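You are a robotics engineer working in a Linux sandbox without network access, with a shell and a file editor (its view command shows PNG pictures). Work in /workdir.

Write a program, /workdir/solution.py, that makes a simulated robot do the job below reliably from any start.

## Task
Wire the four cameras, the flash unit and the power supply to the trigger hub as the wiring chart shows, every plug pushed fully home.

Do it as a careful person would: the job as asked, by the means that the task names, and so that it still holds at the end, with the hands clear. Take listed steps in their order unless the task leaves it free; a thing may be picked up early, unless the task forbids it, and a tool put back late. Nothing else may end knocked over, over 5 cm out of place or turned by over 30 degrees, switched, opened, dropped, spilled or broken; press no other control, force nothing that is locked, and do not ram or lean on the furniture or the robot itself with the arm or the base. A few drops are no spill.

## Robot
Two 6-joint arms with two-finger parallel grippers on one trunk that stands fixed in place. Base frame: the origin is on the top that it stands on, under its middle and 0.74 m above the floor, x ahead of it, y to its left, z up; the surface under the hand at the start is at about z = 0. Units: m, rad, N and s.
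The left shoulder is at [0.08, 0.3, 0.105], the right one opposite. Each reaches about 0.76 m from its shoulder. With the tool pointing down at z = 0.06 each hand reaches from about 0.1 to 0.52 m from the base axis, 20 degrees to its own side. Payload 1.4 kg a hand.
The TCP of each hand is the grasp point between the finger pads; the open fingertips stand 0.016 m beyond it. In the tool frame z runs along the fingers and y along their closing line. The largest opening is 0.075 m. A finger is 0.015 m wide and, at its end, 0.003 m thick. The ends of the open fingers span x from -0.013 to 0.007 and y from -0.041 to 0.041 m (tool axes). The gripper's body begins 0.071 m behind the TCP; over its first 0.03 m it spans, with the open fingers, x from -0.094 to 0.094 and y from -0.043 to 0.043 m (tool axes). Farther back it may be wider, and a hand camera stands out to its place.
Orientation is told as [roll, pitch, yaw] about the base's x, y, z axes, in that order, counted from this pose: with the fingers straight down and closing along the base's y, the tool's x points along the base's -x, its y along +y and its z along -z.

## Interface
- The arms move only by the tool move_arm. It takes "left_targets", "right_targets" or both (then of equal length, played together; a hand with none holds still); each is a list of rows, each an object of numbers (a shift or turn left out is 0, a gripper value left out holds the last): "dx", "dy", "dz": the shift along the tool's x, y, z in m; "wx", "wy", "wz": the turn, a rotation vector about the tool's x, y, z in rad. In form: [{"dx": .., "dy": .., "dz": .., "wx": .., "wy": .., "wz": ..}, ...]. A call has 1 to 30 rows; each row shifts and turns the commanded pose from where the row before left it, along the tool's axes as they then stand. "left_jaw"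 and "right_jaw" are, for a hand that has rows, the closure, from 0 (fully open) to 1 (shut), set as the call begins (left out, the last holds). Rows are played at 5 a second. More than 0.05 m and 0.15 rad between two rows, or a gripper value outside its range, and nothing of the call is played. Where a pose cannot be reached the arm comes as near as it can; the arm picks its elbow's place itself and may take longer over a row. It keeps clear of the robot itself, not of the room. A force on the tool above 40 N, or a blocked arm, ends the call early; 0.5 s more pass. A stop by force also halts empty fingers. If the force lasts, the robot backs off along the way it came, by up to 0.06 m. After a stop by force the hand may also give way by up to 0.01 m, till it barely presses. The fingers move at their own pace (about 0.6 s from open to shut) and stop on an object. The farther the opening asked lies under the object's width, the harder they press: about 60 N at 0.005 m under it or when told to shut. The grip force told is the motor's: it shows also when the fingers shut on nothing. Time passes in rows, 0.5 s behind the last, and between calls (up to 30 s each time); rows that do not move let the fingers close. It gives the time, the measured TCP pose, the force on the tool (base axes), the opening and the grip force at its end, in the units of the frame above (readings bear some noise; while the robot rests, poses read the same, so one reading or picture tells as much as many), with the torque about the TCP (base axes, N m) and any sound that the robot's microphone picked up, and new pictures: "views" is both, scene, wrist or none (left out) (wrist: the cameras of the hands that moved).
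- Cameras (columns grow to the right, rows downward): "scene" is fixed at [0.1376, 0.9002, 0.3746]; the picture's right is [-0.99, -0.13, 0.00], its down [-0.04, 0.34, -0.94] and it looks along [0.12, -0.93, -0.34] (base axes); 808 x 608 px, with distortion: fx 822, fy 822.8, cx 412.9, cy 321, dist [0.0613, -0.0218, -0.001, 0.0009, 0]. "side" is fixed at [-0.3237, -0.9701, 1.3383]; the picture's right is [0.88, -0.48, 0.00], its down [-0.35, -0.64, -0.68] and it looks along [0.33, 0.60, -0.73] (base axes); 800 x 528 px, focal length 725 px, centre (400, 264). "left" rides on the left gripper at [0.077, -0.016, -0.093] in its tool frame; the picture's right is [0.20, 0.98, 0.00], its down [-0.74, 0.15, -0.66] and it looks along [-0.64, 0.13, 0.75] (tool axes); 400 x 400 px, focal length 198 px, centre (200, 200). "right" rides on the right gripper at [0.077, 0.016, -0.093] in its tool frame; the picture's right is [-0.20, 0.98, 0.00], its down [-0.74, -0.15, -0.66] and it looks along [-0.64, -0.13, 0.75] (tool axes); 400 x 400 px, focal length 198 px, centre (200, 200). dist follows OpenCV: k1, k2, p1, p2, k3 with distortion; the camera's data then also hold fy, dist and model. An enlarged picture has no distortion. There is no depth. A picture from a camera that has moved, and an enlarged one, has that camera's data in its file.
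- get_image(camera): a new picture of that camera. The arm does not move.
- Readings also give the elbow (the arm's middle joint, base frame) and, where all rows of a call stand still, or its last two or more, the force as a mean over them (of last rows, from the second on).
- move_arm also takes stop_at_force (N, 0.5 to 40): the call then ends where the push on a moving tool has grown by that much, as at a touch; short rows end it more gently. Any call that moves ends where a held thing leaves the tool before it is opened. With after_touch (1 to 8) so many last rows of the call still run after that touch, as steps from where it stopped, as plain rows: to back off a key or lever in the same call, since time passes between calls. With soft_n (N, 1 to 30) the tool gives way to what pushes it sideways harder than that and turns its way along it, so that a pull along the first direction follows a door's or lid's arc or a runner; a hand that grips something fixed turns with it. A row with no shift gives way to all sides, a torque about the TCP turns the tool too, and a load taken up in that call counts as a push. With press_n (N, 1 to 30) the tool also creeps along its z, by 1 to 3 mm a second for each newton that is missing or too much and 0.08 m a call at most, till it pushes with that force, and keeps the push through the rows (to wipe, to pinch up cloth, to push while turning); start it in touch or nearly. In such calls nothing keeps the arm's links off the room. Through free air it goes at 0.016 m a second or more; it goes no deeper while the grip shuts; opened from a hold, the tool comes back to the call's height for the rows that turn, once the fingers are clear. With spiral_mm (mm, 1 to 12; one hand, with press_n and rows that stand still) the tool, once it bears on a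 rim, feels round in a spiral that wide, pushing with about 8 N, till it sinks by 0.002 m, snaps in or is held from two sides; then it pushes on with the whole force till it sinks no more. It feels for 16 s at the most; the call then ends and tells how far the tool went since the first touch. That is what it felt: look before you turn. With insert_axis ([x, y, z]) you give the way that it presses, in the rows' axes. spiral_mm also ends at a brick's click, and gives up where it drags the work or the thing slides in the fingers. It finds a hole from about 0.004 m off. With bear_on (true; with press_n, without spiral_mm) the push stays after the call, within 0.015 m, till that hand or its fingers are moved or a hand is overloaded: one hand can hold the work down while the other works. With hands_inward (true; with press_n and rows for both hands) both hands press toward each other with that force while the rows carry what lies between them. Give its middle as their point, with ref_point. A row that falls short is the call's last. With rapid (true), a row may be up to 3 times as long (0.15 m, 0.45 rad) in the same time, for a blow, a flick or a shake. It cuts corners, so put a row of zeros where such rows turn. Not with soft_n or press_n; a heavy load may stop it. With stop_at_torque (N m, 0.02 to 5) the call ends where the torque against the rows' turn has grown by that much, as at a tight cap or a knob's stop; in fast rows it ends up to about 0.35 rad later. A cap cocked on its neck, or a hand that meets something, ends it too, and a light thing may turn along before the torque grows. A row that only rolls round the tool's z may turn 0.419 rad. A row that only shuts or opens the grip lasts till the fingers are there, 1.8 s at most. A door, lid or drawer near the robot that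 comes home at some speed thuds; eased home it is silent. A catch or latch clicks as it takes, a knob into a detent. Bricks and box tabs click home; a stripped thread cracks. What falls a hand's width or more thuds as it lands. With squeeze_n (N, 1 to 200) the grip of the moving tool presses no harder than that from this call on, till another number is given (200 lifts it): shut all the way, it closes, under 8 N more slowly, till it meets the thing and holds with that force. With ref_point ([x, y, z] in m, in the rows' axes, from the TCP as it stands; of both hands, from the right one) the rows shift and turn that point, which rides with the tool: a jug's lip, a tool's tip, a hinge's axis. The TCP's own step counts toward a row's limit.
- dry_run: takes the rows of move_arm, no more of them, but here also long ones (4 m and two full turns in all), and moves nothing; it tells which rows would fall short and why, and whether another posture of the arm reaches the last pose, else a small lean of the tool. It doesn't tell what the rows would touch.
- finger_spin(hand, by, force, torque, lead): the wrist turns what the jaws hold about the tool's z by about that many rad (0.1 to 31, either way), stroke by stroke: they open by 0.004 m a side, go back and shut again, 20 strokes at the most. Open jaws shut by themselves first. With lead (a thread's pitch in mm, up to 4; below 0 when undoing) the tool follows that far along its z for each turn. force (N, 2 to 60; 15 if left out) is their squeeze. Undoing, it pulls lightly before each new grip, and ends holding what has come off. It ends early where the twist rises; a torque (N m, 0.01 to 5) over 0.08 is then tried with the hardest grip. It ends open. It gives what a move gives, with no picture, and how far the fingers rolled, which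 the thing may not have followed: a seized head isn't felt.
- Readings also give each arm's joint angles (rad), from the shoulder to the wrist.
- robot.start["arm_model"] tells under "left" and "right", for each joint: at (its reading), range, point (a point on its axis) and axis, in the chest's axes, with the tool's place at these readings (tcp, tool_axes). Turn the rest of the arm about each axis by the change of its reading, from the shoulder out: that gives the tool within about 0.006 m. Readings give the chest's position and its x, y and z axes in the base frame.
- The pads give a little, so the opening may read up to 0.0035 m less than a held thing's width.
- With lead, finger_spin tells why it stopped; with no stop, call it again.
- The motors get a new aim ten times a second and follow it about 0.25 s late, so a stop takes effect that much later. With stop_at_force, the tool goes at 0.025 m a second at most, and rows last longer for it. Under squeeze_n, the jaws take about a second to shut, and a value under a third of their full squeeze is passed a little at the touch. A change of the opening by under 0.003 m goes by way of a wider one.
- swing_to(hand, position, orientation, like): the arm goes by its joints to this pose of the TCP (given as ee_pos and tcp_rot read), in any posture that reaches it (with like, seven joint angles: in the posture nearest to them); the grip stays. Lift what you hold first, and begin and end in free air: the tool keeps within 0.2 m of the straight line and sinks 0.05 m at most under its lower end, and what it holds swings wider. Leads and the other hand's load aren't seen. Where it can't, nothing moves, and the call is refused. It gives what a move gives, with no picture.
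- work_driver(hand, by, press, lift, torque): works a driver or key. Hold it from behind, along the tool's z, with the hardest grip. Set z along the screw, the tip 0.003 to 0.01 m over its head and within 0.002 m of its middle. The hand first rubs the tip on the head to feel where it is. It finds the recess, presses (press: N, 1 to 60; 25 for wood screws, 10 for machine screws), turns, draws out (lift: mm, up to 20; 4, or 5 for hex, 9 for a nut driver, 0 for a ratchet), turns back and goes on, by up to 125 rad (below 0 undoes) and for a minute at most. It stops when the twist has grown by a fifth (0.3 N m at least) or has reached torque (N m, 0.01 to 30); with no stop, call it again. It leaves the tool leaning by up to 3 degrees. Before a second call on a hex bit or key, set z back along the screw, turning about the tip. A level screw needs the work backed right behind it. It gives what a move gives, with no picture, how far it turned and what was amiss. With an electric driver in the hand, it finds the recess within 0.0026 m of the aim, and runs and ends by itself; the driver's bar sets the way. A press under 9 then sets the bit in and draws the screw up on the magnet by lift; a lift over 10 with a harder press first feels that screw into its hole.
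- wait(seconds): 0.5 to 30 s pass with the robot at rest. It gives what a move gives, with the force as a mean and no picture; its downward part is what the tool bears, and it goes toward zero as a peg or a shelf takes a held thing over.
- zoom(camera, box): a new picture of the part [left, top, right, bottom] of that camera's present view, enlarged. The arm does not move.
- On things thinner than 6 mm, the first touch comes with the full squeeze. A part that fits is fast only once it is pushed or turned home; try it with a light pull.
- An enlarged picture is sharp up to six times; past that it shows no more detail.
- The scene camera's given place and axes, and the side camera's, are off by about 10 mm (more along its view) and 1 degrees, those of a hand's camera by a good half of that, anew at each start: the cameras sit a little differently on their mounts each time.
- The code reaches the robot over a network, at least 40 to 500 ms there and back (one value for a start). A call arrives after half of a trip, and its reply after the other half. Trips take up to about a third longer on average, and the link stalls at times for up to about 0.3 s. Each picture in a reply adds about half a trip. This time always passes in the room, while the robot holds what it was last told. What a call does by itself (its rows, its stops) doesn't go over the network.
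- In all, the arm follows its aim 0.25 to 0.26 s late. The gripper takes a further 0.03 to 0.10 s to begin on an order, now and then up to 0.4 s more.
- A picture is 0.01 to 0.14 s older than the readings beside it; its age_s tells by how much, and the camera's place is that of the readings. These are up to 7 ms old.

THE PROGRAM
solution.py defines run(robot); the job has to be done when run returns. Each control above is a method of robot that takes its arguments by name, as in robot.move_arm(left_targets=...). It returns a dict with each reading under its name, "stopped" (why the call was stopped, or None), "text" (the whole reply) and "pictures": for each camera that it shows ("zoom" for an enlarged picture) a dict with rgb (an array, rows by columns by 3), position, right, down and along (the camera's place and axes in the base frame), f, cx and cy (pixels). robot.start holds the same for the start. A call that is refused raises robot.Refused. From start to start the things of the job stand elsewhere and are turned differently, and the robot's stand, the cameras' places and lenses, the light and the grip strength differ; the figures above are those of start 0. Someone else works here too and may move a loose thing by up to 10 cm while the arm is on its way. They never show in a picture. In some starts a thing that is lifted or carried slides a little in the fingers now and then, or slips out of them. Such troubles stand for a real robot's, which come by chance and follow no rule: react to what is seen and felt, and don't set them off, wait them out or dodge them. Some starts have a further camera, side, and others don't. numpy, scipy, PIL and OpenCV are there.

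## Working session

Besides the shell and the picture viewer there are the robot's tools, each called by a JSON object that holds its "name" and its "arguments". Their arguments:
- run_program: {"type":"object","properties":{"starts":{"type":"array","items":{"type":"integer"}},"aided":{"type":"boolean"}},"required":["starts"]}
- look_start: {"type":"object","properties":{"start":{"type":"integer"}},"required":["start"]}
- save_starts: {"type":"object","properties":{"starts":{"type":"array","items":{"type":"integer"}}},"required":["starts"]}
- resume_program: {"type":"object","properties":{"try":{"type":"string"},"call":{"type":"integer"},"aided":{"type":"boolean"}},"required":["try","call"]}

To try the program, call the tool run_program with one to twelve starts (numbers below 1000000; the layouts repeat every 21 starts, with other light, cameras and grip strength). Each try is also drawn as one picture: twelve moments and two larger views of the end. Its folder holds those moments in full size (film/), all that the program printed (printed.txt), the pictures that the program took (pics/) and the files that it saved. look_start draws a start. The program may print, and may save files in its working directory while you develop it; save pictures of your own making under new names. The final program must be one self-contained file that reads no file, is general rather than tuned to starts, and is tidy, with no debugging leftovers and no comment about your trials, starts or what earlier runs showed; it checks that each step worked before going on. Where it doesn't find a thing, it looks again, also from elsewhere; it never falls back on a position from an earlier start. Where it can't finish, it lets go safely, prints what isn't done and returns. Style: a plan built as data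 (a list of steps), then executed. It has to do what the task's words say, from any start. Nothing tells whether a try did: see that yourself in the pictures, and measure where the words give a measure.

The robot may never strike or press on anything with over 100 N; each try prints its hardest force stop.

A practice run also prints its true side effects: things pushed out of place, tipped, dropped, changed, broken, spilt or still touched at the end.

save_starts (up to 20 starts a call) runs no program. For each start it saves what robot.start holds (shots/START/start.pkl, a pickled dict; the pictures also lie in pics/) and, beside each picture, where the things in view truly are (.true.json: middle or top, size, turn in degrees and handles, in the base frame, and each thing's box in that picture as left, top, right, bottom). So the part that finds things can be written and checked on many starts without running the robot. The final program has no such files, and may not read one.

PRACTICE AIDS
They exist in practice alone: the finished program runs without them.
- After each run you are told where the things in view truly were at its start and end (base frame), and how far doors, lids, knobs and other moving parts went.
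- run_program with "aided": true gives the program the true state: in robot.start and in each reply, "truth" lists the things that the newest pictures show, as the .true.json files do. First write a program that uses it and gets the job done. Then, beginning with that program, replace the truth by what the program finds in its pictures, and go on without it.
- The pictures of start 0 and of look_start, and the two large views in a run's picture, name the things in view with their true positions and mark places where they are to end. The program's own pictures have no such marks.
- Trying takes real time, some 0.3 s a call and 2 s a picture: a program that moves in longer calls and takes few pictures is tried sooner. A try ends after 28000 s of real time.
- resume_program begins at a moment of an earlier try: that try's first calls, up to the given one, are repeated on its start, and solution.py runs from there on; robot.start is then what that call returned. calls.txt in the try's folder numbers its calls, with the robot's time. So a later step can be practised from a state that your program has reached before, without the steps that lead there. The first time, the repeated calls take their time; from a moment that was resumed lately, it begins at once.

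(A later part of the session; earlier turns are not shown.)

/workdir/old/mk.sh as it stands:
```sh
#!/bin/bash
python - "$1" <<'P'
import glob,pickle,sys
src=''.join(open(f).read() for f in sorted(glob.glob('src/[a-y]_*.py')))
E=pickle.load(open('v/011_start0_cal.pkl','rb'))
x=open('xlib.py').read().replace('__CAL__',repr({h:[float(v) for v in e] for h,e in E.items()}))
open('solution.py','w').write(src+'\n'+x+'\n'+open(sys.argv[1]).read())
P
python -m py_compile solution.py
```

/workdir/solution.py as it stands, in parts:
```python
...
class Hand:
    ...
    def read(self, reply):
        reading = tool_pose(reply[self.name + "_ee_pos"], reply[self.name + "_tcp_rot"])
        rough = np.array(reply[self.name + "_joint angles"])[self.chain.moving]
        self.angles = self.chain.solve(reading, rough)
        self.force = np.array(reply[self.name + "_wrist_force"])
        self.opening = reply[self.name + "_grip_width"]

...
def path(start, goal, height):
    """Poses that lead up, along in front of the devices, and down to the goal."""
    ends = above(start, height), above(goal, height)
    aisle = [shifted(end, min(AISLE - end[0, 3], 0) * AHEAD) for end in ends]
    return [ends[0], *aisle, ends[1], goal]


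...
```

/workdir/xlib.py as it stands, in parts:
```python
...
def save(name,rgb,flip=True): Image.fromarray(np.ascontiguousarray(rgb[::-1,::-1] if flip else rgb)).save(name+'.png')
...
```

View /workdir/v/g.png

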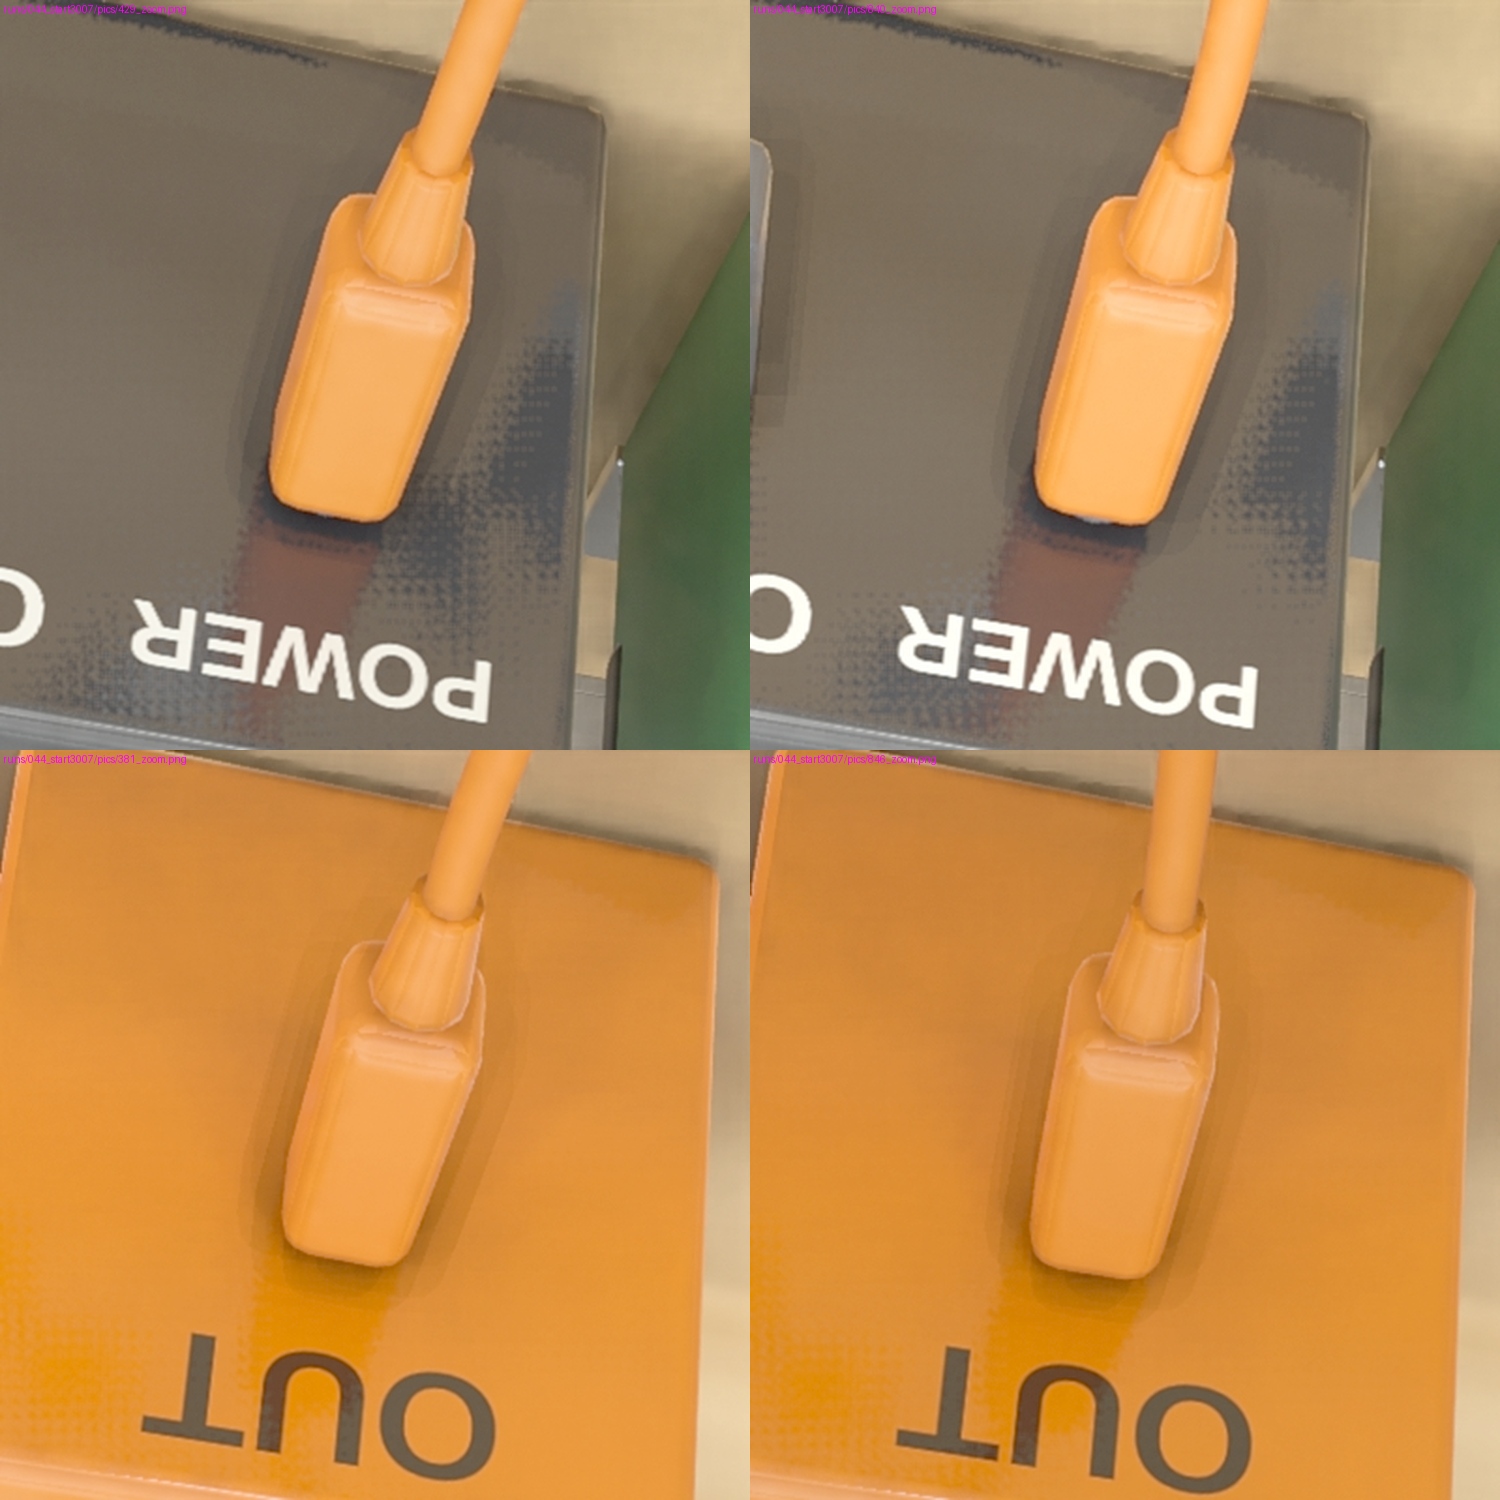

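```bash
cd /workdir && ls; ls old | tail -30; cat mk.sh; grep -n "snapped" solution.py; grep -n "LIGHT_PUSH\|^FLEX" solution.py | head; python - <<'EOF'
import glob
from PIL import Image, ImageDraw
ds=sorted(glob.glob('runs/044_start*'))
for k in range(0,10,4):
    M=Image.new('RGB',(1920,1200))
    for i,d in enumerate(ds[k:k+4]):
        im=Image.open(d+'/film.png').convert('RGB').crop((0,600,640,1000)).resize((960,600),Image.LANCZOS)
        ImageDraw.Draw(im).text((3,3),d,fill=(255,0,255)); M.paste(im,((i%2)*960,(i//2)*600))
    M.save(f'v/lab{k}.png')
EOF
```

```text
__pycache__
ba0.py
ba1.py
ba2.py
chk.py
dev.py
e1.py
e2.py
e3.py
e4.py
ed.py
kin.py
lib0.py
lib1.py
maps.py
mk.sh
mont.py
old
ortho.py
p37.py
p38.py
pics
pk.py
runs
shots
sm.sh
solution.py
src
start0
t1.py
t10.py
t11.py
t2.py
t3.py
t4.py
t5.py
t50.py
t6.py
t7.py
t8.py
t9.py
u1.py
u10.py
u11.py
u12.py
u13.py
u14.py
u15.py
u16.py
u17.py
u18.py
u19.py
u2.py
u20.py
u21.py
u22.py
u23.py
u24.py
u25.py
u26.py
u27.py
u28.py
u29.py
u3.py
u30.py
u31.py
u32.py
u33.py
u34.py
u35.py
u36.py
u37.py
u38.py
u39.py
u4.py
u40.py
u41.py
u42.py
u43.py
u44.py
u45.py
u46.py
u47.py
u48.py
u49.py
u5.py
u50.py
u51.py
u6.py
u60.py
u61.py
u62.py
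u63.py
u64.py
u65.py
u66.py
u67.py
u68.py
u69.py
u7.py
u70.py
u71.py
u72.py
u73.py
u74.py
u75.py
u76.py
u77.py
u78.py
u79.py
u8.py
u80.py
u81.py
u82.py
u83.py
u84.py
u9.py
v
x1.py
x2.py
x3.py
x4.py
x5.py
x6.py
x7.py
x8.py
xdev.py
xhook.py
xlib.py
dev.py
final_040.py
final_042.py
mk.sh
solution_031.py
src0
src_028
src_029
src_030
src_031
src_031b
src_033
src_034
src_036
src_038
src_039
src_040
src_042
xlib.py
#!/bin/bash
cd /workdir
if [ "$1" = final ]; then cat src/[a-y]_*.py | grep -v '#DBG$' > solution.py; else cat src/[a-y]_*.py xdev.py $1 > solution.py; fi
python -m py_compile solution.py
239:        self.snapped = False
297:            self.snapped |= "snap" in reply["text"]
1300:        """Push the plug at this place of the face. Tells whether it snapped home."""
1305:        hand.snapped = False
1308:        if self.press(way[-1], 13) < touched + 1.2 * MM and not hand.snapped:
1313:                    if not hand.snapped:
1315:        if hand.snapped:
1357:        self.held, hand.snapped = inverse(seat.tool) @ seat.plug, False
1373:                if hand.snapped or (force >= 19 and hand.pose[0, 3] > seat.tool[0, 3] - 1 * MM):
1376:        if hand.pose[0, 3] < seat.tool[0, 3] - 2 * MM and not hand.snapped:
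998:LIGHT_PUSH = 4  # N
999:FLEX = 0.28 * MM  # what the arm yields for each newton of push, unseen by its readings
1295:        rise = np.linspace(LIGHT_PUSH, force, int((force - LIGHT_PUSH) / 3) + 2)
1297:        return self.tip[0] - LIGHT_PUSH * FLEX
1307:        touched = self.press(way[-1], LIGHT_PUSH + 1)
```

View /workdir/v/lab0.png

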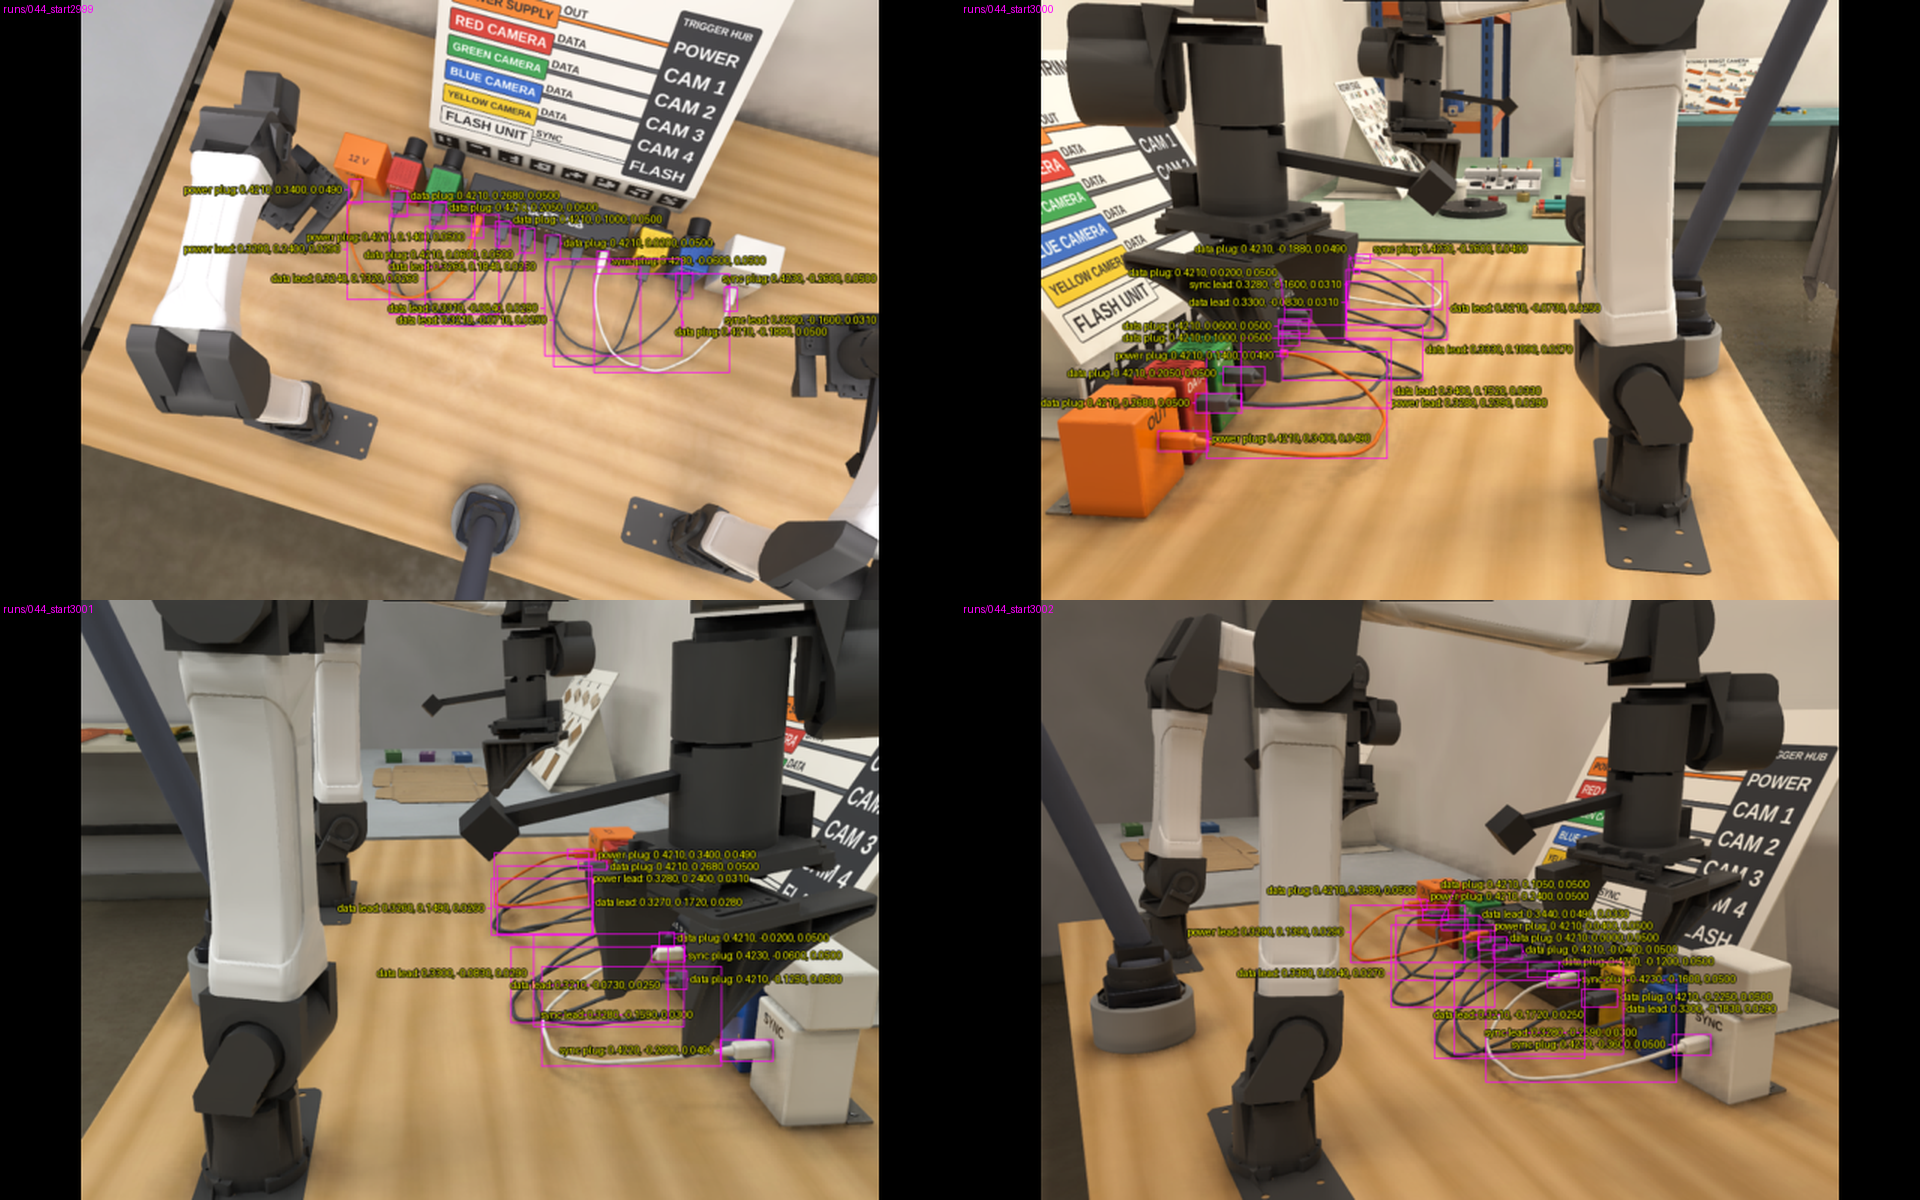

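```bash
cd /workdir && sed -n '215,420p' solution.py
```

```text
                cv2.remap(self.free, pixels, None, cv2.INTER_LINEAR) > 0.99)


# ---------------------------------------------------------------- moving a hand

ROW_KEYS = ("dx", "dy", "dz", "wx", "wy", "wz")
FULL_OPENING = 0.075
JOINT_STIFFNESS = np.array([80.0, 80.0, 80.0, 10.0, 10.0, 10.0])  # N m / rad
SHIVERS = np.array(list(itertools.product((1, -1), repeat=6))) * (0.013, 0.027, 0.025, 0.025, 0.023, 0.014)
FADING = np.linspace(1, 0.25, 12)
FOLDED = np.array([0, 0, 0.025, 0, 0, 0])  # brings the hand nearer to its shoulder
SNAG = 6.5 * MM  # more than a free arm misses its aim by


class Hand:
    """One arm, commanded in true poses."""

    def __init__(self, robot, name):
        self.robot, self.name = robot, name
        self.side = 1 if name == "left" else -1
        self.chain = Chain(robot.start, name)
        self.read(robot.start)
        self.aim = self.angles
        self.last_high = self.angles  # the last posture well above the table
        self.snapped = False

    def read(self, reply):
        reading = tool_pose(reply[self.name + "_ee_pos"], reply[self.name + "_tcp_rot"])
        rough = np.array(reply[self.name + "_joint angles"])[self.chain.moving]
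        self.angles = self.chain.solve(reading, rough)
        self.force = np.array(reply[self.name + "_wrist_force"])
        self.opening = reply[self.name + "_grip_width"]

    @property
    def pose(self):
        return self.chain.true_pose(self.angles)

    def angles_at(self, goal):
        return self.chain.true_angles(goal, self.angles)

    def route(self, goals, step=0.035, angles=None):
        """Joint angles along straight lines through the goals, or None if they are out of reach."""
        angles = self.aim if angles is None else angles
        here, way = self.chain.true_pose(angles), []
        least = min(0.03, self.chain.margin(angles) - 0.005)
        for goal in goals:
            change = difference(goal, here)
            count = int(max(np.linalg.norm(change[:3]) / step, np.linalg.norm(change[3:]) / 0.12)) + 1
            for part in np.arange(1, count + 1) / count:
                pose = frame(here[:3, 3] + part * change[:3], turn(part * change[3:]) @ here[:3, :3])
                angles = self.chain.true_angles(pose, angles)
                missed = np.abs(difference(pose, self.chain.true_pose(angles))).max() > 3e-4
                if missed or self.chain.margin(angles) < least:
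                    return None
                way.append(angles)
            here = goal
        return way

    def rows(self, way):
        poses = self.chain.forward(np.array([self.aim, *way]))[0]
        steps = [inverse(a) @ b for a, b in zip(poses, poses[1:])]
        return [dict(zip(ROW_KEYS, map(float, [*step[:3, 3], *turn_vector(step)]))) for step in steps]

    def can_reach(self, goals):
        """Whether the hand can go through the goals with a little room left to the robot's body."""
        way = self.route(goals, step=0.06)
        if way is None:
            return False
        way = np.array(way[::-(len(way) // 30 + 1)][::-1]) + FOLDED
        reply = self.robot.dry_run(**{self.name + "_targets": self.rows(way)})
        return "fall short" not in reply["text"]

    def play(self, way, opening=None):
        """Send joint angles as rows."""
        options = {} if opening is None else {self.name + "_jaw": 1 - opening / FULL_OPENING}
        for first in range(0, len(way), 30):
            part = way[first:first + 30]
            try:
                reply = self.robot.move_arm(**{self.name + "_targets": self.rows(part)}, **options)
            except self.robot.Refused as refusal:
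                raise Trouble(f"the {self.name} arm refused a move: {refusal}") from refusal
            self.read(reply)
            self.snapped |= "snap" in reply["text"]
            self.aim = part[-1]
            if reply["stopped"] or "out of reach" in reply["text"]:
                self.aim = self.angles
                raise Trouble(f"the {self.name} arm stopped: {reply['stopped'] or 'out of reach'}")
            high = np.array(part)[self.chain.forward(np.array(part))[0][:, 2, 3] > 0.095]
            self.last_high = high[-1] if len(high) else self.last_high

    def plan(self, goals, step=0.035):
        way = self.route(goals, step)
        if way is None:
            raise Trouble(f"a pose is out of the {self.name} arm's reach")
        return way

    def move(self, *goals, step=0.035, opening=None):
        self.play(self.plan(goals, step), opening)

    def shiver(self, way, point=np.zeros(3), fading=FADING):
        """The way with a shiver of the joints, which frees them from friction and fades at its end.

        The joints swing so that a given point of the tool stays nearly still.
        """
        moves = SHIVERS @ self.chain.torques(way[-1], np.eye(3), point).T
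        swing = SHIVERS[np.linalg.norm(moves, axis=1).argmin()]
        centres = list(way[:-1]) + [way[-1]] * len(fading)
        sizes = np.r_[np.full(len(way) - 1, fading[0]), fading]
        return [centre + swing * size * (-1) ** i for i, (centre, size) in enumerate(zip(centres, sizes))] + way[-1:]

    def glide(self, *goals, step=0.035, opening=None):
        """Move through the goals, and end at the last one without friction holding the arm back."""
        way = self.plan(goals, step)
        self.play(way + self.shiver(way[-1:]), opening)

    def settle(self, *goals, step=0.035, opening=None, laden=False):
        """Glide through free air, and make up in later moves for what the arm misses its aim by.

        A laden arm that misses it by much is held back by the lead.
        """
        for _ in range(3):
            self.glide(*goals, step=step, opening=opening)
            off = np.linalg.norm(self.chain.true_pose(self.aim)[:3, 3] - self.pose[:3, 3])
            if laden and off > SNAG:
                raise Trouble("the lead is caught")
            self.aim = self.aim + np.clip(off / 0.003, 0.35, 0.9) * (self.angles - self.aim)
            if off < SNAG:
                break
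            goals = goals[-1:]

    def ramp(self, aim, hold=2):
        count = int(np.abs(aim - self.aim).max() / 0.05) + 1
        self.play(list(np.linspace(self.aim, aim, count + 1)[1:]) + [aim] * hold)

    def grip(self, opening):
        self.play([self.aim] * 7, opening)

    def lean(self, force, point):
        """The change of aim with which the soft joints put a force on a point of the tool."""
        force = self.chain.base[:3, :3].T @ force
        return self.chain.torques(self.angles + self.chain.errors[:6], force, point) / JOINT_STIFFNESS

    def view(self, box=None):
        """A picture of the hand's camera, or an enlarged part of it."""
        if box is None:
            picture = self.robot.get_image(camera=self.name)["pictures"][self.name]
        else:
            picture = self.robot.zoom(camera=self.name, box=[int(v) for v in box])["pictures"]["zoom"]
        return View(picture, self.chain, self.angles)

    def close_up(self, point, half):
        """An enlarged picture of a point's surroundings."""
        lens = self.robot.start["pictures"][self.name]
        local = apply(inverse(self.pose @ self.chain.mount), point)
        middle = np.round(local[:2] / local[2] * lens["f"] + (lens["cx"], lens["cy"]))
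        middle = np.clip(middle, half, len(lens["rgb"]) - half)
        return self.view([*(middle - half), *(middle + half)])


# ---------------------------------------------------------------- calibration

FINGERTIP = np.array([6.5, 2.5, 16.0]) * MM  # midway between the fingers' near corners, in tool axes
# Sections of a finger: z, its near and far x, and its inner and outer y from the opening's edge.
FINGER = np.array([[16.0, 6.5, -5.4, 0.0, 2.8], [-10.8, 6.3, -30.0, 0.75, 7.6],
                   [-48.0, 6.0, -50.0, 3.0, 23.3], [-71.0, 20.0, -94.0, 3.0, 26.0]]) * MM
ERROR_SPREAD = np.array([0.025, 0.015, 0.015, 0.05, 0.04, 0.06] + [0.006] * 3 + [0.01] * 3 + [0.003] * 3)


def gripper_silhouette(views):
    """What stays dark in all these equally framed views, which is the gripper."""
    brightest = np.max([view.rgb.max(axis=2) for view in views], axis=0)
    level, _ = cv2.threshold(brightest, 0, 255, cv2.THRESH_OTSU)
    labels, _ = ndimage.label(brightest < level)
    return ndimage.binary_fill_holes(np.isin(labels, labels[-1][labels[-1] > 0]))


def mask_gripper(view, model):
    """Mark the gripper in a view, after a full view of the same camera in which it is marked."""
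    scale = model.focal / view.focal
    warp = np.c_[scale * np.eye(2), model.centre - scale * view.centre]
    view.free = cv2.warpAffine(model.free, warp, view.free.shape, borderMode=cv2.BORDER_REPLICATE,
                               flags=cv2.INTER_LINEAR | cv2.WARP_INVERSE_MAP)
    return view


def finger_sections(opening):
    """The corners of each finger's sections, in tool axes."""
    return np.array([[[(x, FINGERTIP[1] + side * (opening / 2 + y), z) for x in (near, far)
                       for y in (inner, outer)] for z, near, far, inner, outer in FINGER]
                     for side in (-1, 1)])


def mask_fingers(view, opening):
    """Mark the fingers in a view, from their shape."""
    covered = np.zeros(view.free.shape, np.uint8)
    for finger in view.pixels(apply(inverse(view.chain.mount), finger_sections(opening))):
        for part in (finger[:2], finger[1:3]):
            cv2.fillConvexPoly(covered, cv2.convexHull(part.reshape(-1, 2).round().astype(np.int32)), 1)
    view.free = view.free * ~ndimage.binary_dilation(covered, iterations=2)
    return view


def fingertip_rays(views):
    """Rays to the two fingertips, in the camera's axes, the one at the tool's -y first."""
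    dark = gripper_silhouette(views)
    middle = int(views[0].pixels(inverse(views[0].chain.mount)[:3, 3])[0])
```

```bash
cd /workdir && cat xdev.py; echo ------; cat xhook.py | head -60; echo ------; ls src; f=$(ls shots/0/pics/*left*.true.json shots/*/pics/*.true.json 2>/dev/null | head -1); echo $f; head -c 1200 $f; echo; diff <(cat src/[a-y]_*.py | grep -v '#DBG$') solution.py && echo same; df -h /workdir | tail -1
```

```text
import pickle,time,traceback,zlib
_f=open('dbg.txt','w'); _k=open('keep.pkl','wb'); _t0=time.time()
np.set_printoptions(precision=1,suppress=True,linewidth=200)
def say(*a): print(*a,file=_f,flush=True)
def show(P): return f'{P[:3,3]*1000} {np.degrees(turn_vector(P))}'
def _plain(o):
    if isinstance(o,View): return dict(T='View',rgb=o.rgb,focal=o.focal,centre=o.centre,angles=o.angles,tool=o.tool,pose=o.pose,eye=o.eye,free=np.packbits(o.free>0.99),chain=dict(o.chain.__dict__))
    if isinstance(o,Kind): return dict(T='Kind',name=o.name)
    if isinstance(o,Socket): return dict(T='Socket',name=o.name)
    if isinstance(o,Plug): return dict(T='Plug',kind=o.kind.name,pose=o.pose,score=o.score)
    if isinstance(o,TableMap): return None
    if isinstance(o,(list,tuple)): return [_plain(x) for x in o]
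    return o
_n=[0]
def keep(tag,*a):
    pickle.dump((tag,_plain(a)),_k); _k.flush(); say(f'      [{_n[0]} {tag} t={time.time()-_t0:.0f}]') if tag in('table','lost') else None; _n[0]+=1
_run=run
def run(robot):
    say('Refused' , hasattr(robot,'Refused'))
    try: _run(robot)
    except Exception: say(traceback.format_exc())
    say('END',round(time.time()-_t0),'cpu',round(time.process_time()))
------
_press=Worker.press; _plug_in=Worker.plug_in; _cap=[False]; _cnt=[0]
def press(self,aim,force):
    if _cap[0] and force>=13:
        r=_press(self,aim,8)
        if self.tip[0]>self.depth+0.0035: self.hand.snapped=True; return r
    return _press(self,aim,force)
_once=set()
def plug_in(self,socket):
    if socket in _once: return _plug_in(self,socket)
    _once.add(socket)
    _cap[0]=True
    try: seat=_plug_in(self,socket)
    finally: _cap[0]=False
    k=_cnt[0]; _cnt[0]+=1
    d=max(-0.001-seat.plug[0,3],0)
    seat.plug,seat.tool=shifted(seat.plug,d*AHEAD),shifted(seat.tool,d*AHEAD)
    yaw=(0.2,-0.2,0.1,-0.25)[k%4]; out=(0.004,0.005,0.003)[k%3]
    piv=frame(0.002*AHEAD)
    goal=seat.plug@piv@frame(rotation=turn(yaw*UP))@inverse(piv)@frame(-out*AHEAD)@inverse(self.held)
    try: self.hand.glide(goal,step=0.002)
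    except Trouble as t: say('hook',t)
    say('HOOK',socket.name,round(d*1000,1),yaw,out,show(inverse(seat.plug)@self.hand.pose@self.held))
    return seat
Worker.press=press; Worker.plug_in=plug_in
------
a_geometry.py
b_hand.py
c_calib.py
d_row.py
e_table.py
f_plug.py
g_work.py
h_job.py
shots/0/pics/000_left.true.json
{"time_s": 0.0, "things": [{"name": "power lead", "centre": [0.245, 0.35, 0.003], "corners": [[0.187, 0.364, 0.002], [0.203, 0.301, 0.002], [0.335, 0.35, 0.006], [0.309, 0.413, 0.006]], "top_z": 0.006, "box": [279, 0, 390, 59]}, {"name": "power plug", "centre": [0.329, 0.421, 0.006], "size": [0.012, 0.012, 0.046], "yaw": -68.0, "tilt": 90, "foot_top_z": [0.0, 0.012], "box": [352, 35, 383, 100]}, {"name": "power plug", "centre": [0.355, 0.358, 0.006], "size": [0.012, 0.012, 0.046], "yaw": -68.0, "tilt": 90, "foot_top_z": [0.0, 0.012], "box": [274, 57, 291, 115]}, {"name": "sync lead", "centre": [0.253, -0.32, 0.003], "corners": [[0.198, -0.294, 0.002], [0.199, -0.355, 0.002], [0.339, -0.345, 0.006], [0.332, -0.278, 0.006]], "top_z": 0.006}, {"name": "sync plug", "centre": [0.356, -0.275, 0.006], "size": [0.012, 0.012, 0.051], "yaw": -84.0, "tilt": 90, "foot_top_z": [0.0, 0.012]}, {"name": "sync plug", "centre": [0.362, -0.343, 0.006], "size": [0.012, 0.012, 0.051], "yaw": -84.0, "tilt": 90, "foot_top_z": [0.0, 0.012]}, {"name": "data lead", "centre": [0.176, 0.259, 0.003], "corners": [[0.113, 0.262, 0.002], [0.232, 0.188, 0.006], [0.266, 0.247, 0.006], [0.147, 0.312, 0.002]], "top_z
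same
/dev/vda        252G  3.2G   78G   4% /
```

```bash
cd /workdir && n=$(grep zoom runs/044_start3007/calls.txt | sed -n 56p | cut -d' ' -f1); echo $n; sed -n "$((n-14)),$((n+1))p" runs/044_start3007/calls.txt; sed -n '75,165p' solution.py; sed -n '1104,1135p' solution.py; grep -n "def let_go" -A26 solution.py; grep -n "def hover" -A22 solution.py; python - <<'EOF'
from PIL import Image
im=Image.open('runs/044_start3001/film.png').convert('RGB')
a=im.crop((340,820,580,920)).resize((1440,600),Image.NEAREST)
b=im.crop((760,600,1280,1000)).resize((1040,800),Image.LANCZOS)
M=Image.new('RGB',(1440,1400)); M.paste(a,(0,0)); M.paste(b,(0,600)); M.save('v/h.png')
EOF
```

```text
382
368 590.6 s zoom
369 594.1 s move_arm
370 594.3 s zoom
371 598.0 s move_arm
372 598.2 s zoom
373 602.4 s move_arm
374 607.4 s move_arm
375 608.9 s move_arm
376 611.5 s move_arm
377 614.6 s move_arm
378 616.0 s move_arm
379 618.3 s move_arm
380 619.4 s move_arm
381 623.6 s move_arm
382 623.8 s zoom
383 624.8 s move_arm
    return vectors / np.maximum(np.linalg.norm(vectors, axis=-1, keepdims=True), 1e-12)


def wrap(angle):
    return (angle + np.pi) % (2 * np.pi) - np.pi


def heading(pose):
    return np.arctan2(pose[1, 0], pose[0, 0])


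def level(pose):
    return frame(pose[:3, 3], turn(heading(pose) * UP))


def grid(origin, down, across):
    """Points origin + d + a, with a row for each d in down and a column for each a in across."""
    return origin + np.asarray(down)[:, None] + np.asarray(across)[None]


def peak(values):
    return np.unravel_index(np.argmax(values), values.shape)


# ---------------------------------------------------------------- an arm's model

SAG = np.array([0.0, 3.3, 0.9, 6.7, 10.9, 7.6]) * 1e-3  # rad a link yields for each N m
HAND_WEIGHT, HAND_CENTRE = 10.0, np.array([0.01, 0.0, -0.12])


class Chain:
    """An arm's joints, and what calibration has found out about them and the hand's camera."""

    def __init__(self, start, name):
        model = start["arm_model"][name]
        chest = frame(start["chest position"], np.array(start["chest axes"]).T)
        self.moving = [i for i, (low, high) in enumerate(model["range"]) if high > low]
        self.home = np.array(model["at"])[self.moving]
        self.limits = np.array(model["range"])[self.moving]
        self.points = apply(chest, np.array(model["point"])[self.moving])
        self.axes = unit(np.array(model["axis"])[self.moving] @ chest[:3, :3].T)
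        self.twists = np.zeros((6, 4, 4))
        self.twists[:, :3, :3] = np.cross(np.eye(3), self.axes[:, None])
        self.twists[:, :3, 3] = np.cross(self.points, self.axes)
        tool_axes = Rotation.from_matrix(np.array(model["tool_axes"]).T).as_matrix()
        self.tool = chest @ frame(model["tcp"], tool_axes)
        self.lens = (inverse(tool_pose(start[name + "_ee_pos"], start[name + "_tcp_rot"]))
                     @ picture_pose(start["pictures"][name]))
        self.world = np.eye(4)
        self.errors = np.zeros(15)  # joint offsets, the camera's shift and turn, the arm's shift

    @property
    def mount(self):
        """The camera's frame in the tool's."""
        return self.lens @ nudge(self.errors[6:12])

    @property
    def base(self):
        return self.world @ frame(self.errors[12:])

    def forward(self, angles):
        """The tool's pose as the robot would read it, and its Jacobian; also for many postures."""
        turned = (angles - self.home)[..., None, None]
        steps = (np.eye(4) + np.sin(turned) * self.twists
                 + (1 - np.cos(turned)) * (self.twists @ self.twists))
        for joint in range(1, 6):
            steps[..., joint, :, :] = steps[..., joint - 1, :, :] @ steps[..., joint, :, :]
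        pose = steps[..., 5, :, :] @ self.tool
        axes = (steps[..., :3, :3] @ self.axes[..., None])[..., 0]
        points = (steps[..., :3, :3] @ self.points[..., None])[..., 0] + steps[..., :3, 3]
        columns = np.concatenate([np.cross(axes, pose[..., None, :3, 3] - points), axes], axis=-1)
        return pose, np.swapaxes(columns, -1, -2)

    def solve(self, goal, angles):
        """Joint angles for a pose as it would be read, starting from the given ones."""
        for _ in range(30):
            pose, jacobian = self.forward(angles)
            error = difference(goal, pose)
            if np.abs(error).max() < 1e-6:
                break
            step = np.linalg.solve(jacobian.T @ jacobian + 1e-6 * np.eye(6), jacobian.T @ error)
            angles = angles + step * min(1.0, 0.3 / np.abs(step).max())
        return angles

    def margin(self, angles):
        """How far the nearest joint is from an end of its range."""
        return min((angles - self.limits[:, 0]).min(), (self.limits[:, 1] - angles).min())

    def torques(self, angles, force, point):
        """The joint torques of a force that acts at a point of the tool."""
        pose, jacobian = self.forward(angles)
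class Worker:
    """A hand that takes plugs from the table and pushes them home."""

    def __init__(self, hand):
        self.hand = hand
        self.kind = None
        self.held = None  # the held plug's frame in the tool's
        self.depth = 0.0  # the x at which this hand has felt the devices' faces

    def look(self, pose, half=42):
        """An enlarged picture of a plug's surroundings."""
        return mask_fingers(self.hand.close_up(apply(pose, -BODY / 2 * AHEAD), half), self.hand.opening)

    def hover(self, kind, tool):
        """Go, ready to close on a plug, to above this pose."""
        self.kind = kind
        self.hand.settle(*path(self.hand.pose, shifted(tool, HOVER), TRAVEL_HEIGHT), opening=kind.width + FINGER_ROOM)

    # ------------------------------------------------------------ taking

    def find(self, plug, grasp):
        """Look from close above for a loose plug. Gives its pose, or None, and the view."""
        self.hover(plug.kind, level(plug.pose) @ grasp.tool(plug.kind))
        view = self.look(plug.pose, 45)
        return find_plug(view, plug), view

    def part_cables(self, pose, tool, back, across):
        """Come down clear of the hanging cables and push them off the plug, first sideways and then ahead."""
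        hand, width = self.hand, self.kind.width + FINGER_ROOM
        top = apply(pose, plug_parts(self.kind)[0])[:, 2].max()
        back = unit(back) * max(np.linalg.norm(back) - 0.02, 0)  # the fingers are shorter than a plug
        over = shifted(tool, back + (top + 0.003 - apply(tool, FINGERTIP)[2]) * UP)
1249:    def let_go(self):
1250-        """Open the fingers a little and draw them back."""
1251-        hand, self.held = self.hand, None
1252-        hand.grip(min(hand.opening + FINGER_ROOM, 0.035))
1253-        hand.move(shifted(hand.pose, -0.03 * hand.pose[:3, 2]), step=0.02)
1254-
1255-    # ------------------------------------------------------------ plugging in
1256-
1257-    def tool_at(self, tip):
1258-        """The tool's pose at which the held plug points straight at the row with its tip there."""
1259-        return frame(tip - self.kind.tip * AHEAD) @ inverse(self.held)
1260-
1261-    @property
1262-    def tip(self):
1263-        return apply(self.hand.pose @ self.held, self.kind.tip * AHEAD)
1264-
1265-    def check_hold(self, socket, view=None):
1266-        self.measure_held(view)
1267-        if clearance(frame(socket.place) @ inverse(self.held), self.hand.opening, ()) < 0.0005:
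1268-            raise Trouble("the plug sits too deep in the fingers")
1269-
1270-    def sight(self, socket):
1271-        """Look at a socket over the held plug. Gives the eye's place and the ray, 1 long in x."""
1272-        hand, place = self.hand, socket.place + self.depth * AHEAD
1273-        eye = (inverse(self.held) @ hand.chain.mount)[:3, 3] - self.kind.tip * AHEAD
1274-        over = np.array([-0.010 - self.kind.tip, 0, 0.015]) - eye
1275-        hand.settle(self.tool_at(place - eye - over * (0.012 - eye[0]) / over[0]), step=0.02, laden=True)
1117:    def hover(self, kind, tool):
1118-        """Go, ready to close on a plug, to above this pose."""
1119-        self.kind = kind
1120-        self.hand.settle(*path(self.hand.pose, shifted(tool, HOVER), TRAVEL_HEIGHT), opening=kind.width + FINGER_ROOM)
1121-
1122-    # ------------------------------------------------------------ taking
1123-
1124-    def find(self, plug, grasp):
1125-        """Look from close above for a loose plug. Gives its pose, or None, and the view."""
1126-        self.hover(plug.kind, level(plug.pose) @ grasp.tool(plug.kind))
1127-        view = self.look(plug.pose, 45)
1128-        return find_plug(view, plug), view
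1129-
1130-    def part_cables(self, pose, tool, back, across):
1131-        """Come down clear of the hanging cables and push them off the plug, first sideways and then ahead."""
1132-        hand, width = self.hand, self.kind.width + FINGER_ROOM
1133-        top = apply(pose, plug_parts(self.kind)[0])[:, 2].max()
1134-        back = unit(back) * max(np.linalg.norm(back) - 0.02, 0)  # the fingers are shorter than a plug
1135-        over = shifted(tool, back + (top + 0.003 - apply(tool, FINGERTIP)[2]) * UP)
1136-        hand.grip(0)
1137-        hand.glide(shifted(tool, HOVER + back + across), shifted(over, across), over, step=0.01)
1138-        if back.any():
1139-            hand.grip(width + 0.006)
```

View /workdir/v/h.png

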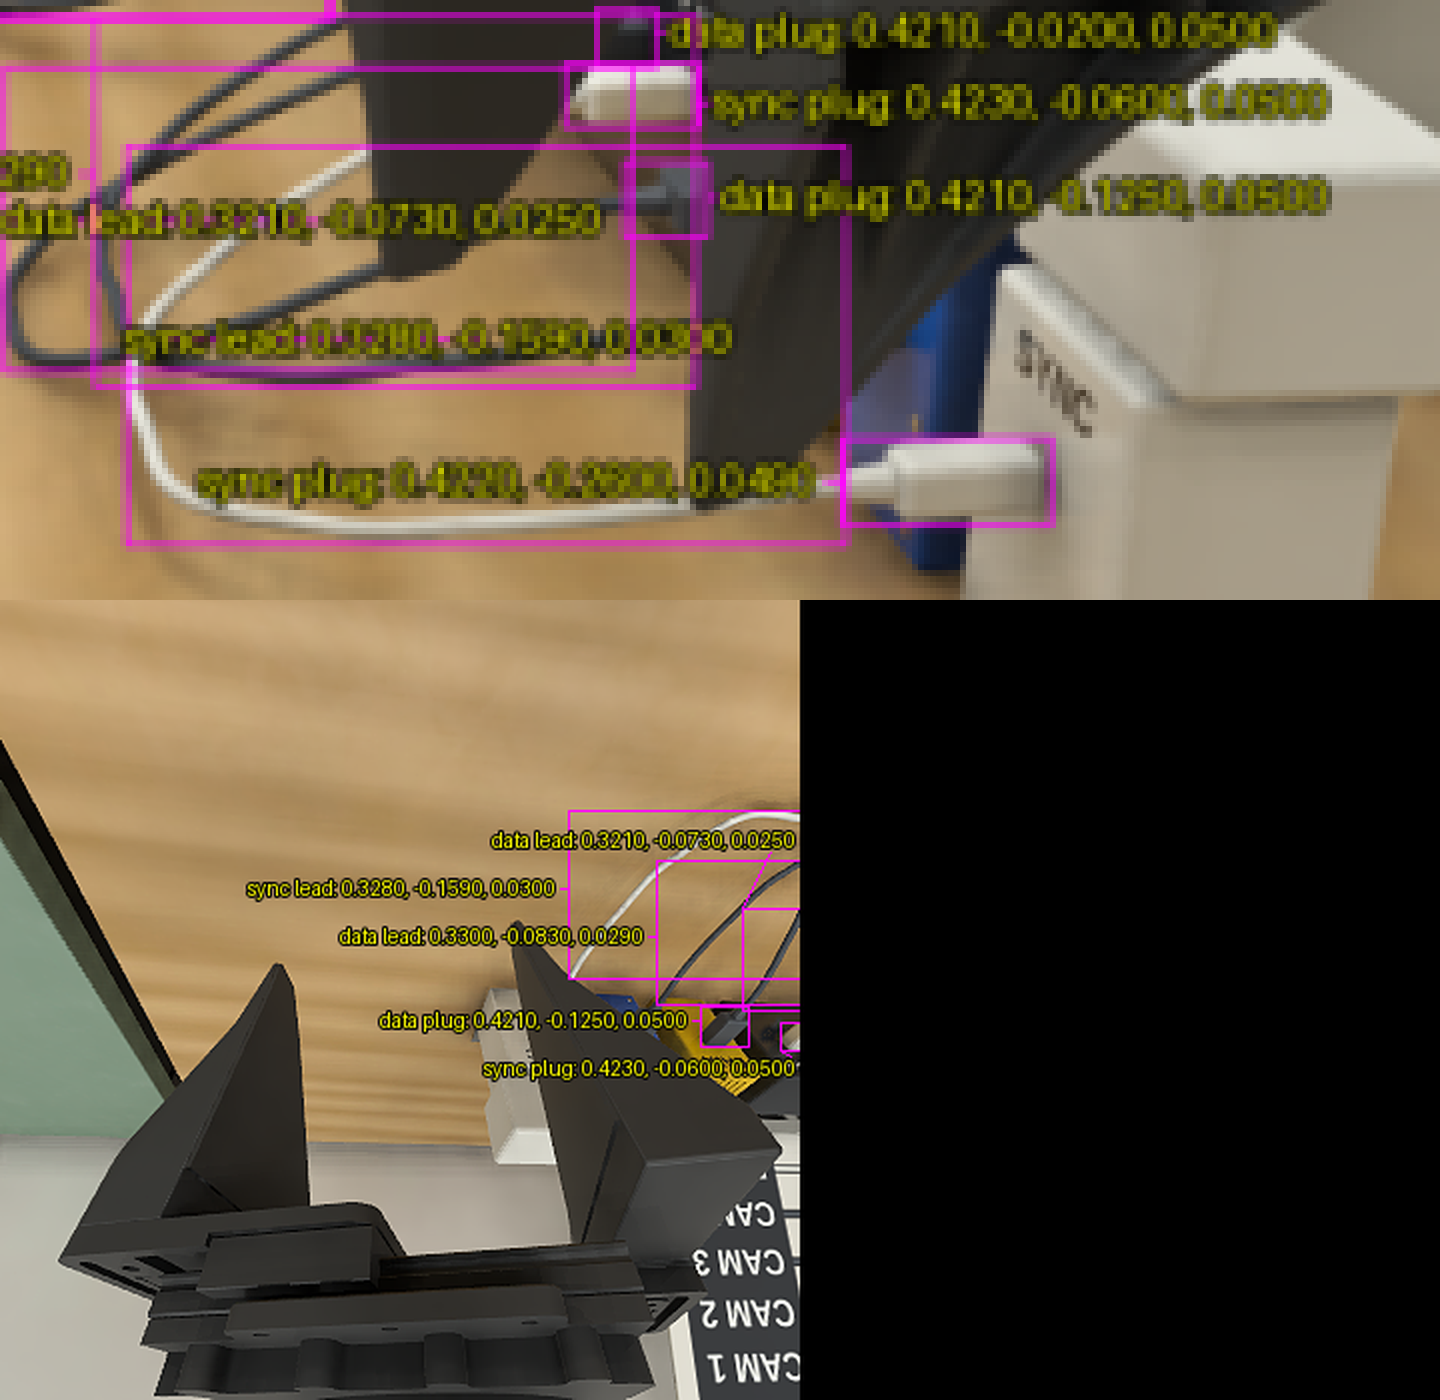

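```bash
cd /workdir && python - <<'EOF'
import glob,os
for s,z in ((3001,751),):
    fs=sorted(glob.glob(f'runs/044_start{s}/pics/*_zoom.png'),key=lambda f:int(os.path.basename(f).split('_')[0]))
    k=[int(os.path.basename(f).split('_')[0]) for f in fs].index(z)
    L=open(f'runs/044_start{s}/calls.txt').read().splitlines()
    n=[i for i,l in enumerate(L) if 'zoom' in l][k]
    print('\n'.join(L[n-16:n+2]))
EOF
cat runs/044_start3001/pics/000_scene.json; echo; cat runs/044_start3007/pics/000_scene.json; echo; ls shots | head -50; sed -n '990,1003p' solution.py
```

```text
672 1266.1 s move_arm
673 1266.4 s zoom
674 1270.3 s move_arm
675 1270.6 s zoom
676 1274.8 s move_arm
677 1278.4 s move_arm
678 1282.0 s move_arm
679 1287.4 s move_arm
680 1289.0 s move_arm
681 1291.8 s move_arm
682 1295.1 s move_arm
683 1299.1 s move_arm
684 1300.5 s move_arm
685 1302.9 s move_arm
686 1304.2 s move_arm
687 1308.6 s move_arm
688 1308.9 s zoom
689 1310.8 s move_arm
{"position": [0.1736, -0.8024, 0.349], "right": [0.9949, -0.1012, 0.0], "down": [-0.0321, -0.3154, -0.9484], "along": [0.0959, 0.9436, -0.317], "f": 838.7, "cx": 412.9, "cy": 321.0, "fy": 839.5, "dist": [0.0613, -0.0218, -0.001, 0.0009, 0], "model": "radial", "age_s": 0.107}
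{"position": [0.0616, -0.7818, 0.3246], "right": [0.967, -0.255, 0.0], "down": [-0.0678, -0.2572, -0.964], "along": [0.2458, 0.9321, -0.266], "f": 838.7, "cx": 412.9, "cy": 321.0, "fy": 839.5, "dist": [0.0613, -0.0218, -0.001, 0.0009, 0], "model": "radial", "age_s": 0.095}
0
1
10
11
12
13
14
15
16
17
18
19
2
3
4
5
6
7
8
9

# ---------------------------------------------------------------- handling a plug

TRAVEL_HEIGHT, CARRY_HEIGHT, AISLE = 0.11, 0.085, -0.05
HOVER = 0.07 * UP  # from a grasp to where the hand looks at the plug
LIFT = 0.012 * UP  # enough to pass over the plugs on the table
FINGER_ROOM = 10 * MM  # by how much the fingers open wider than a plug
EMPTY = 0.3 * MM  # shut fingers read less than this with nothing between them
LIGHT_PUSH = 4  # N
FLEX = 0.28 * MM  # what the arm yields for each newton of push, unseen by its readings
SEARCH = [(0, 0), (0, 0), (0, -1.5), (0, 1.5), (1.5, 0), (-1.5, 0), (0, 0), (1.6, 1.6), (-1.6, -1.6),
          (-1.6, 1.6), (1.6, -1.6), (0, 3), (0, -3), (3, 0), (-3, 0)]  # mm left and up
SLIDES = [(0, 0, 0), (5, 0, 0), (-5, 0, 0), (0, -4, 0), (0, 4, -0.2), (0, 2, -0.3),
          (0, -4, 0.2)]  # how a plug may move in the fingers: mm ahead, mm up and its tilt
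```

{"name": "save_starts", "arguments": {"starts": [3001,3007]}}

```text
shots/3001: start.pkl, pics/000_scene.true.json, pics/000_right.true.json, pics/000_left.true.json, pics/000_side.true.json
shots/3007: start.pkl, pics/000_scene.true.json, pics/000_right.true.json, pics/000_left.true.json, pics/000_side.true.json
```

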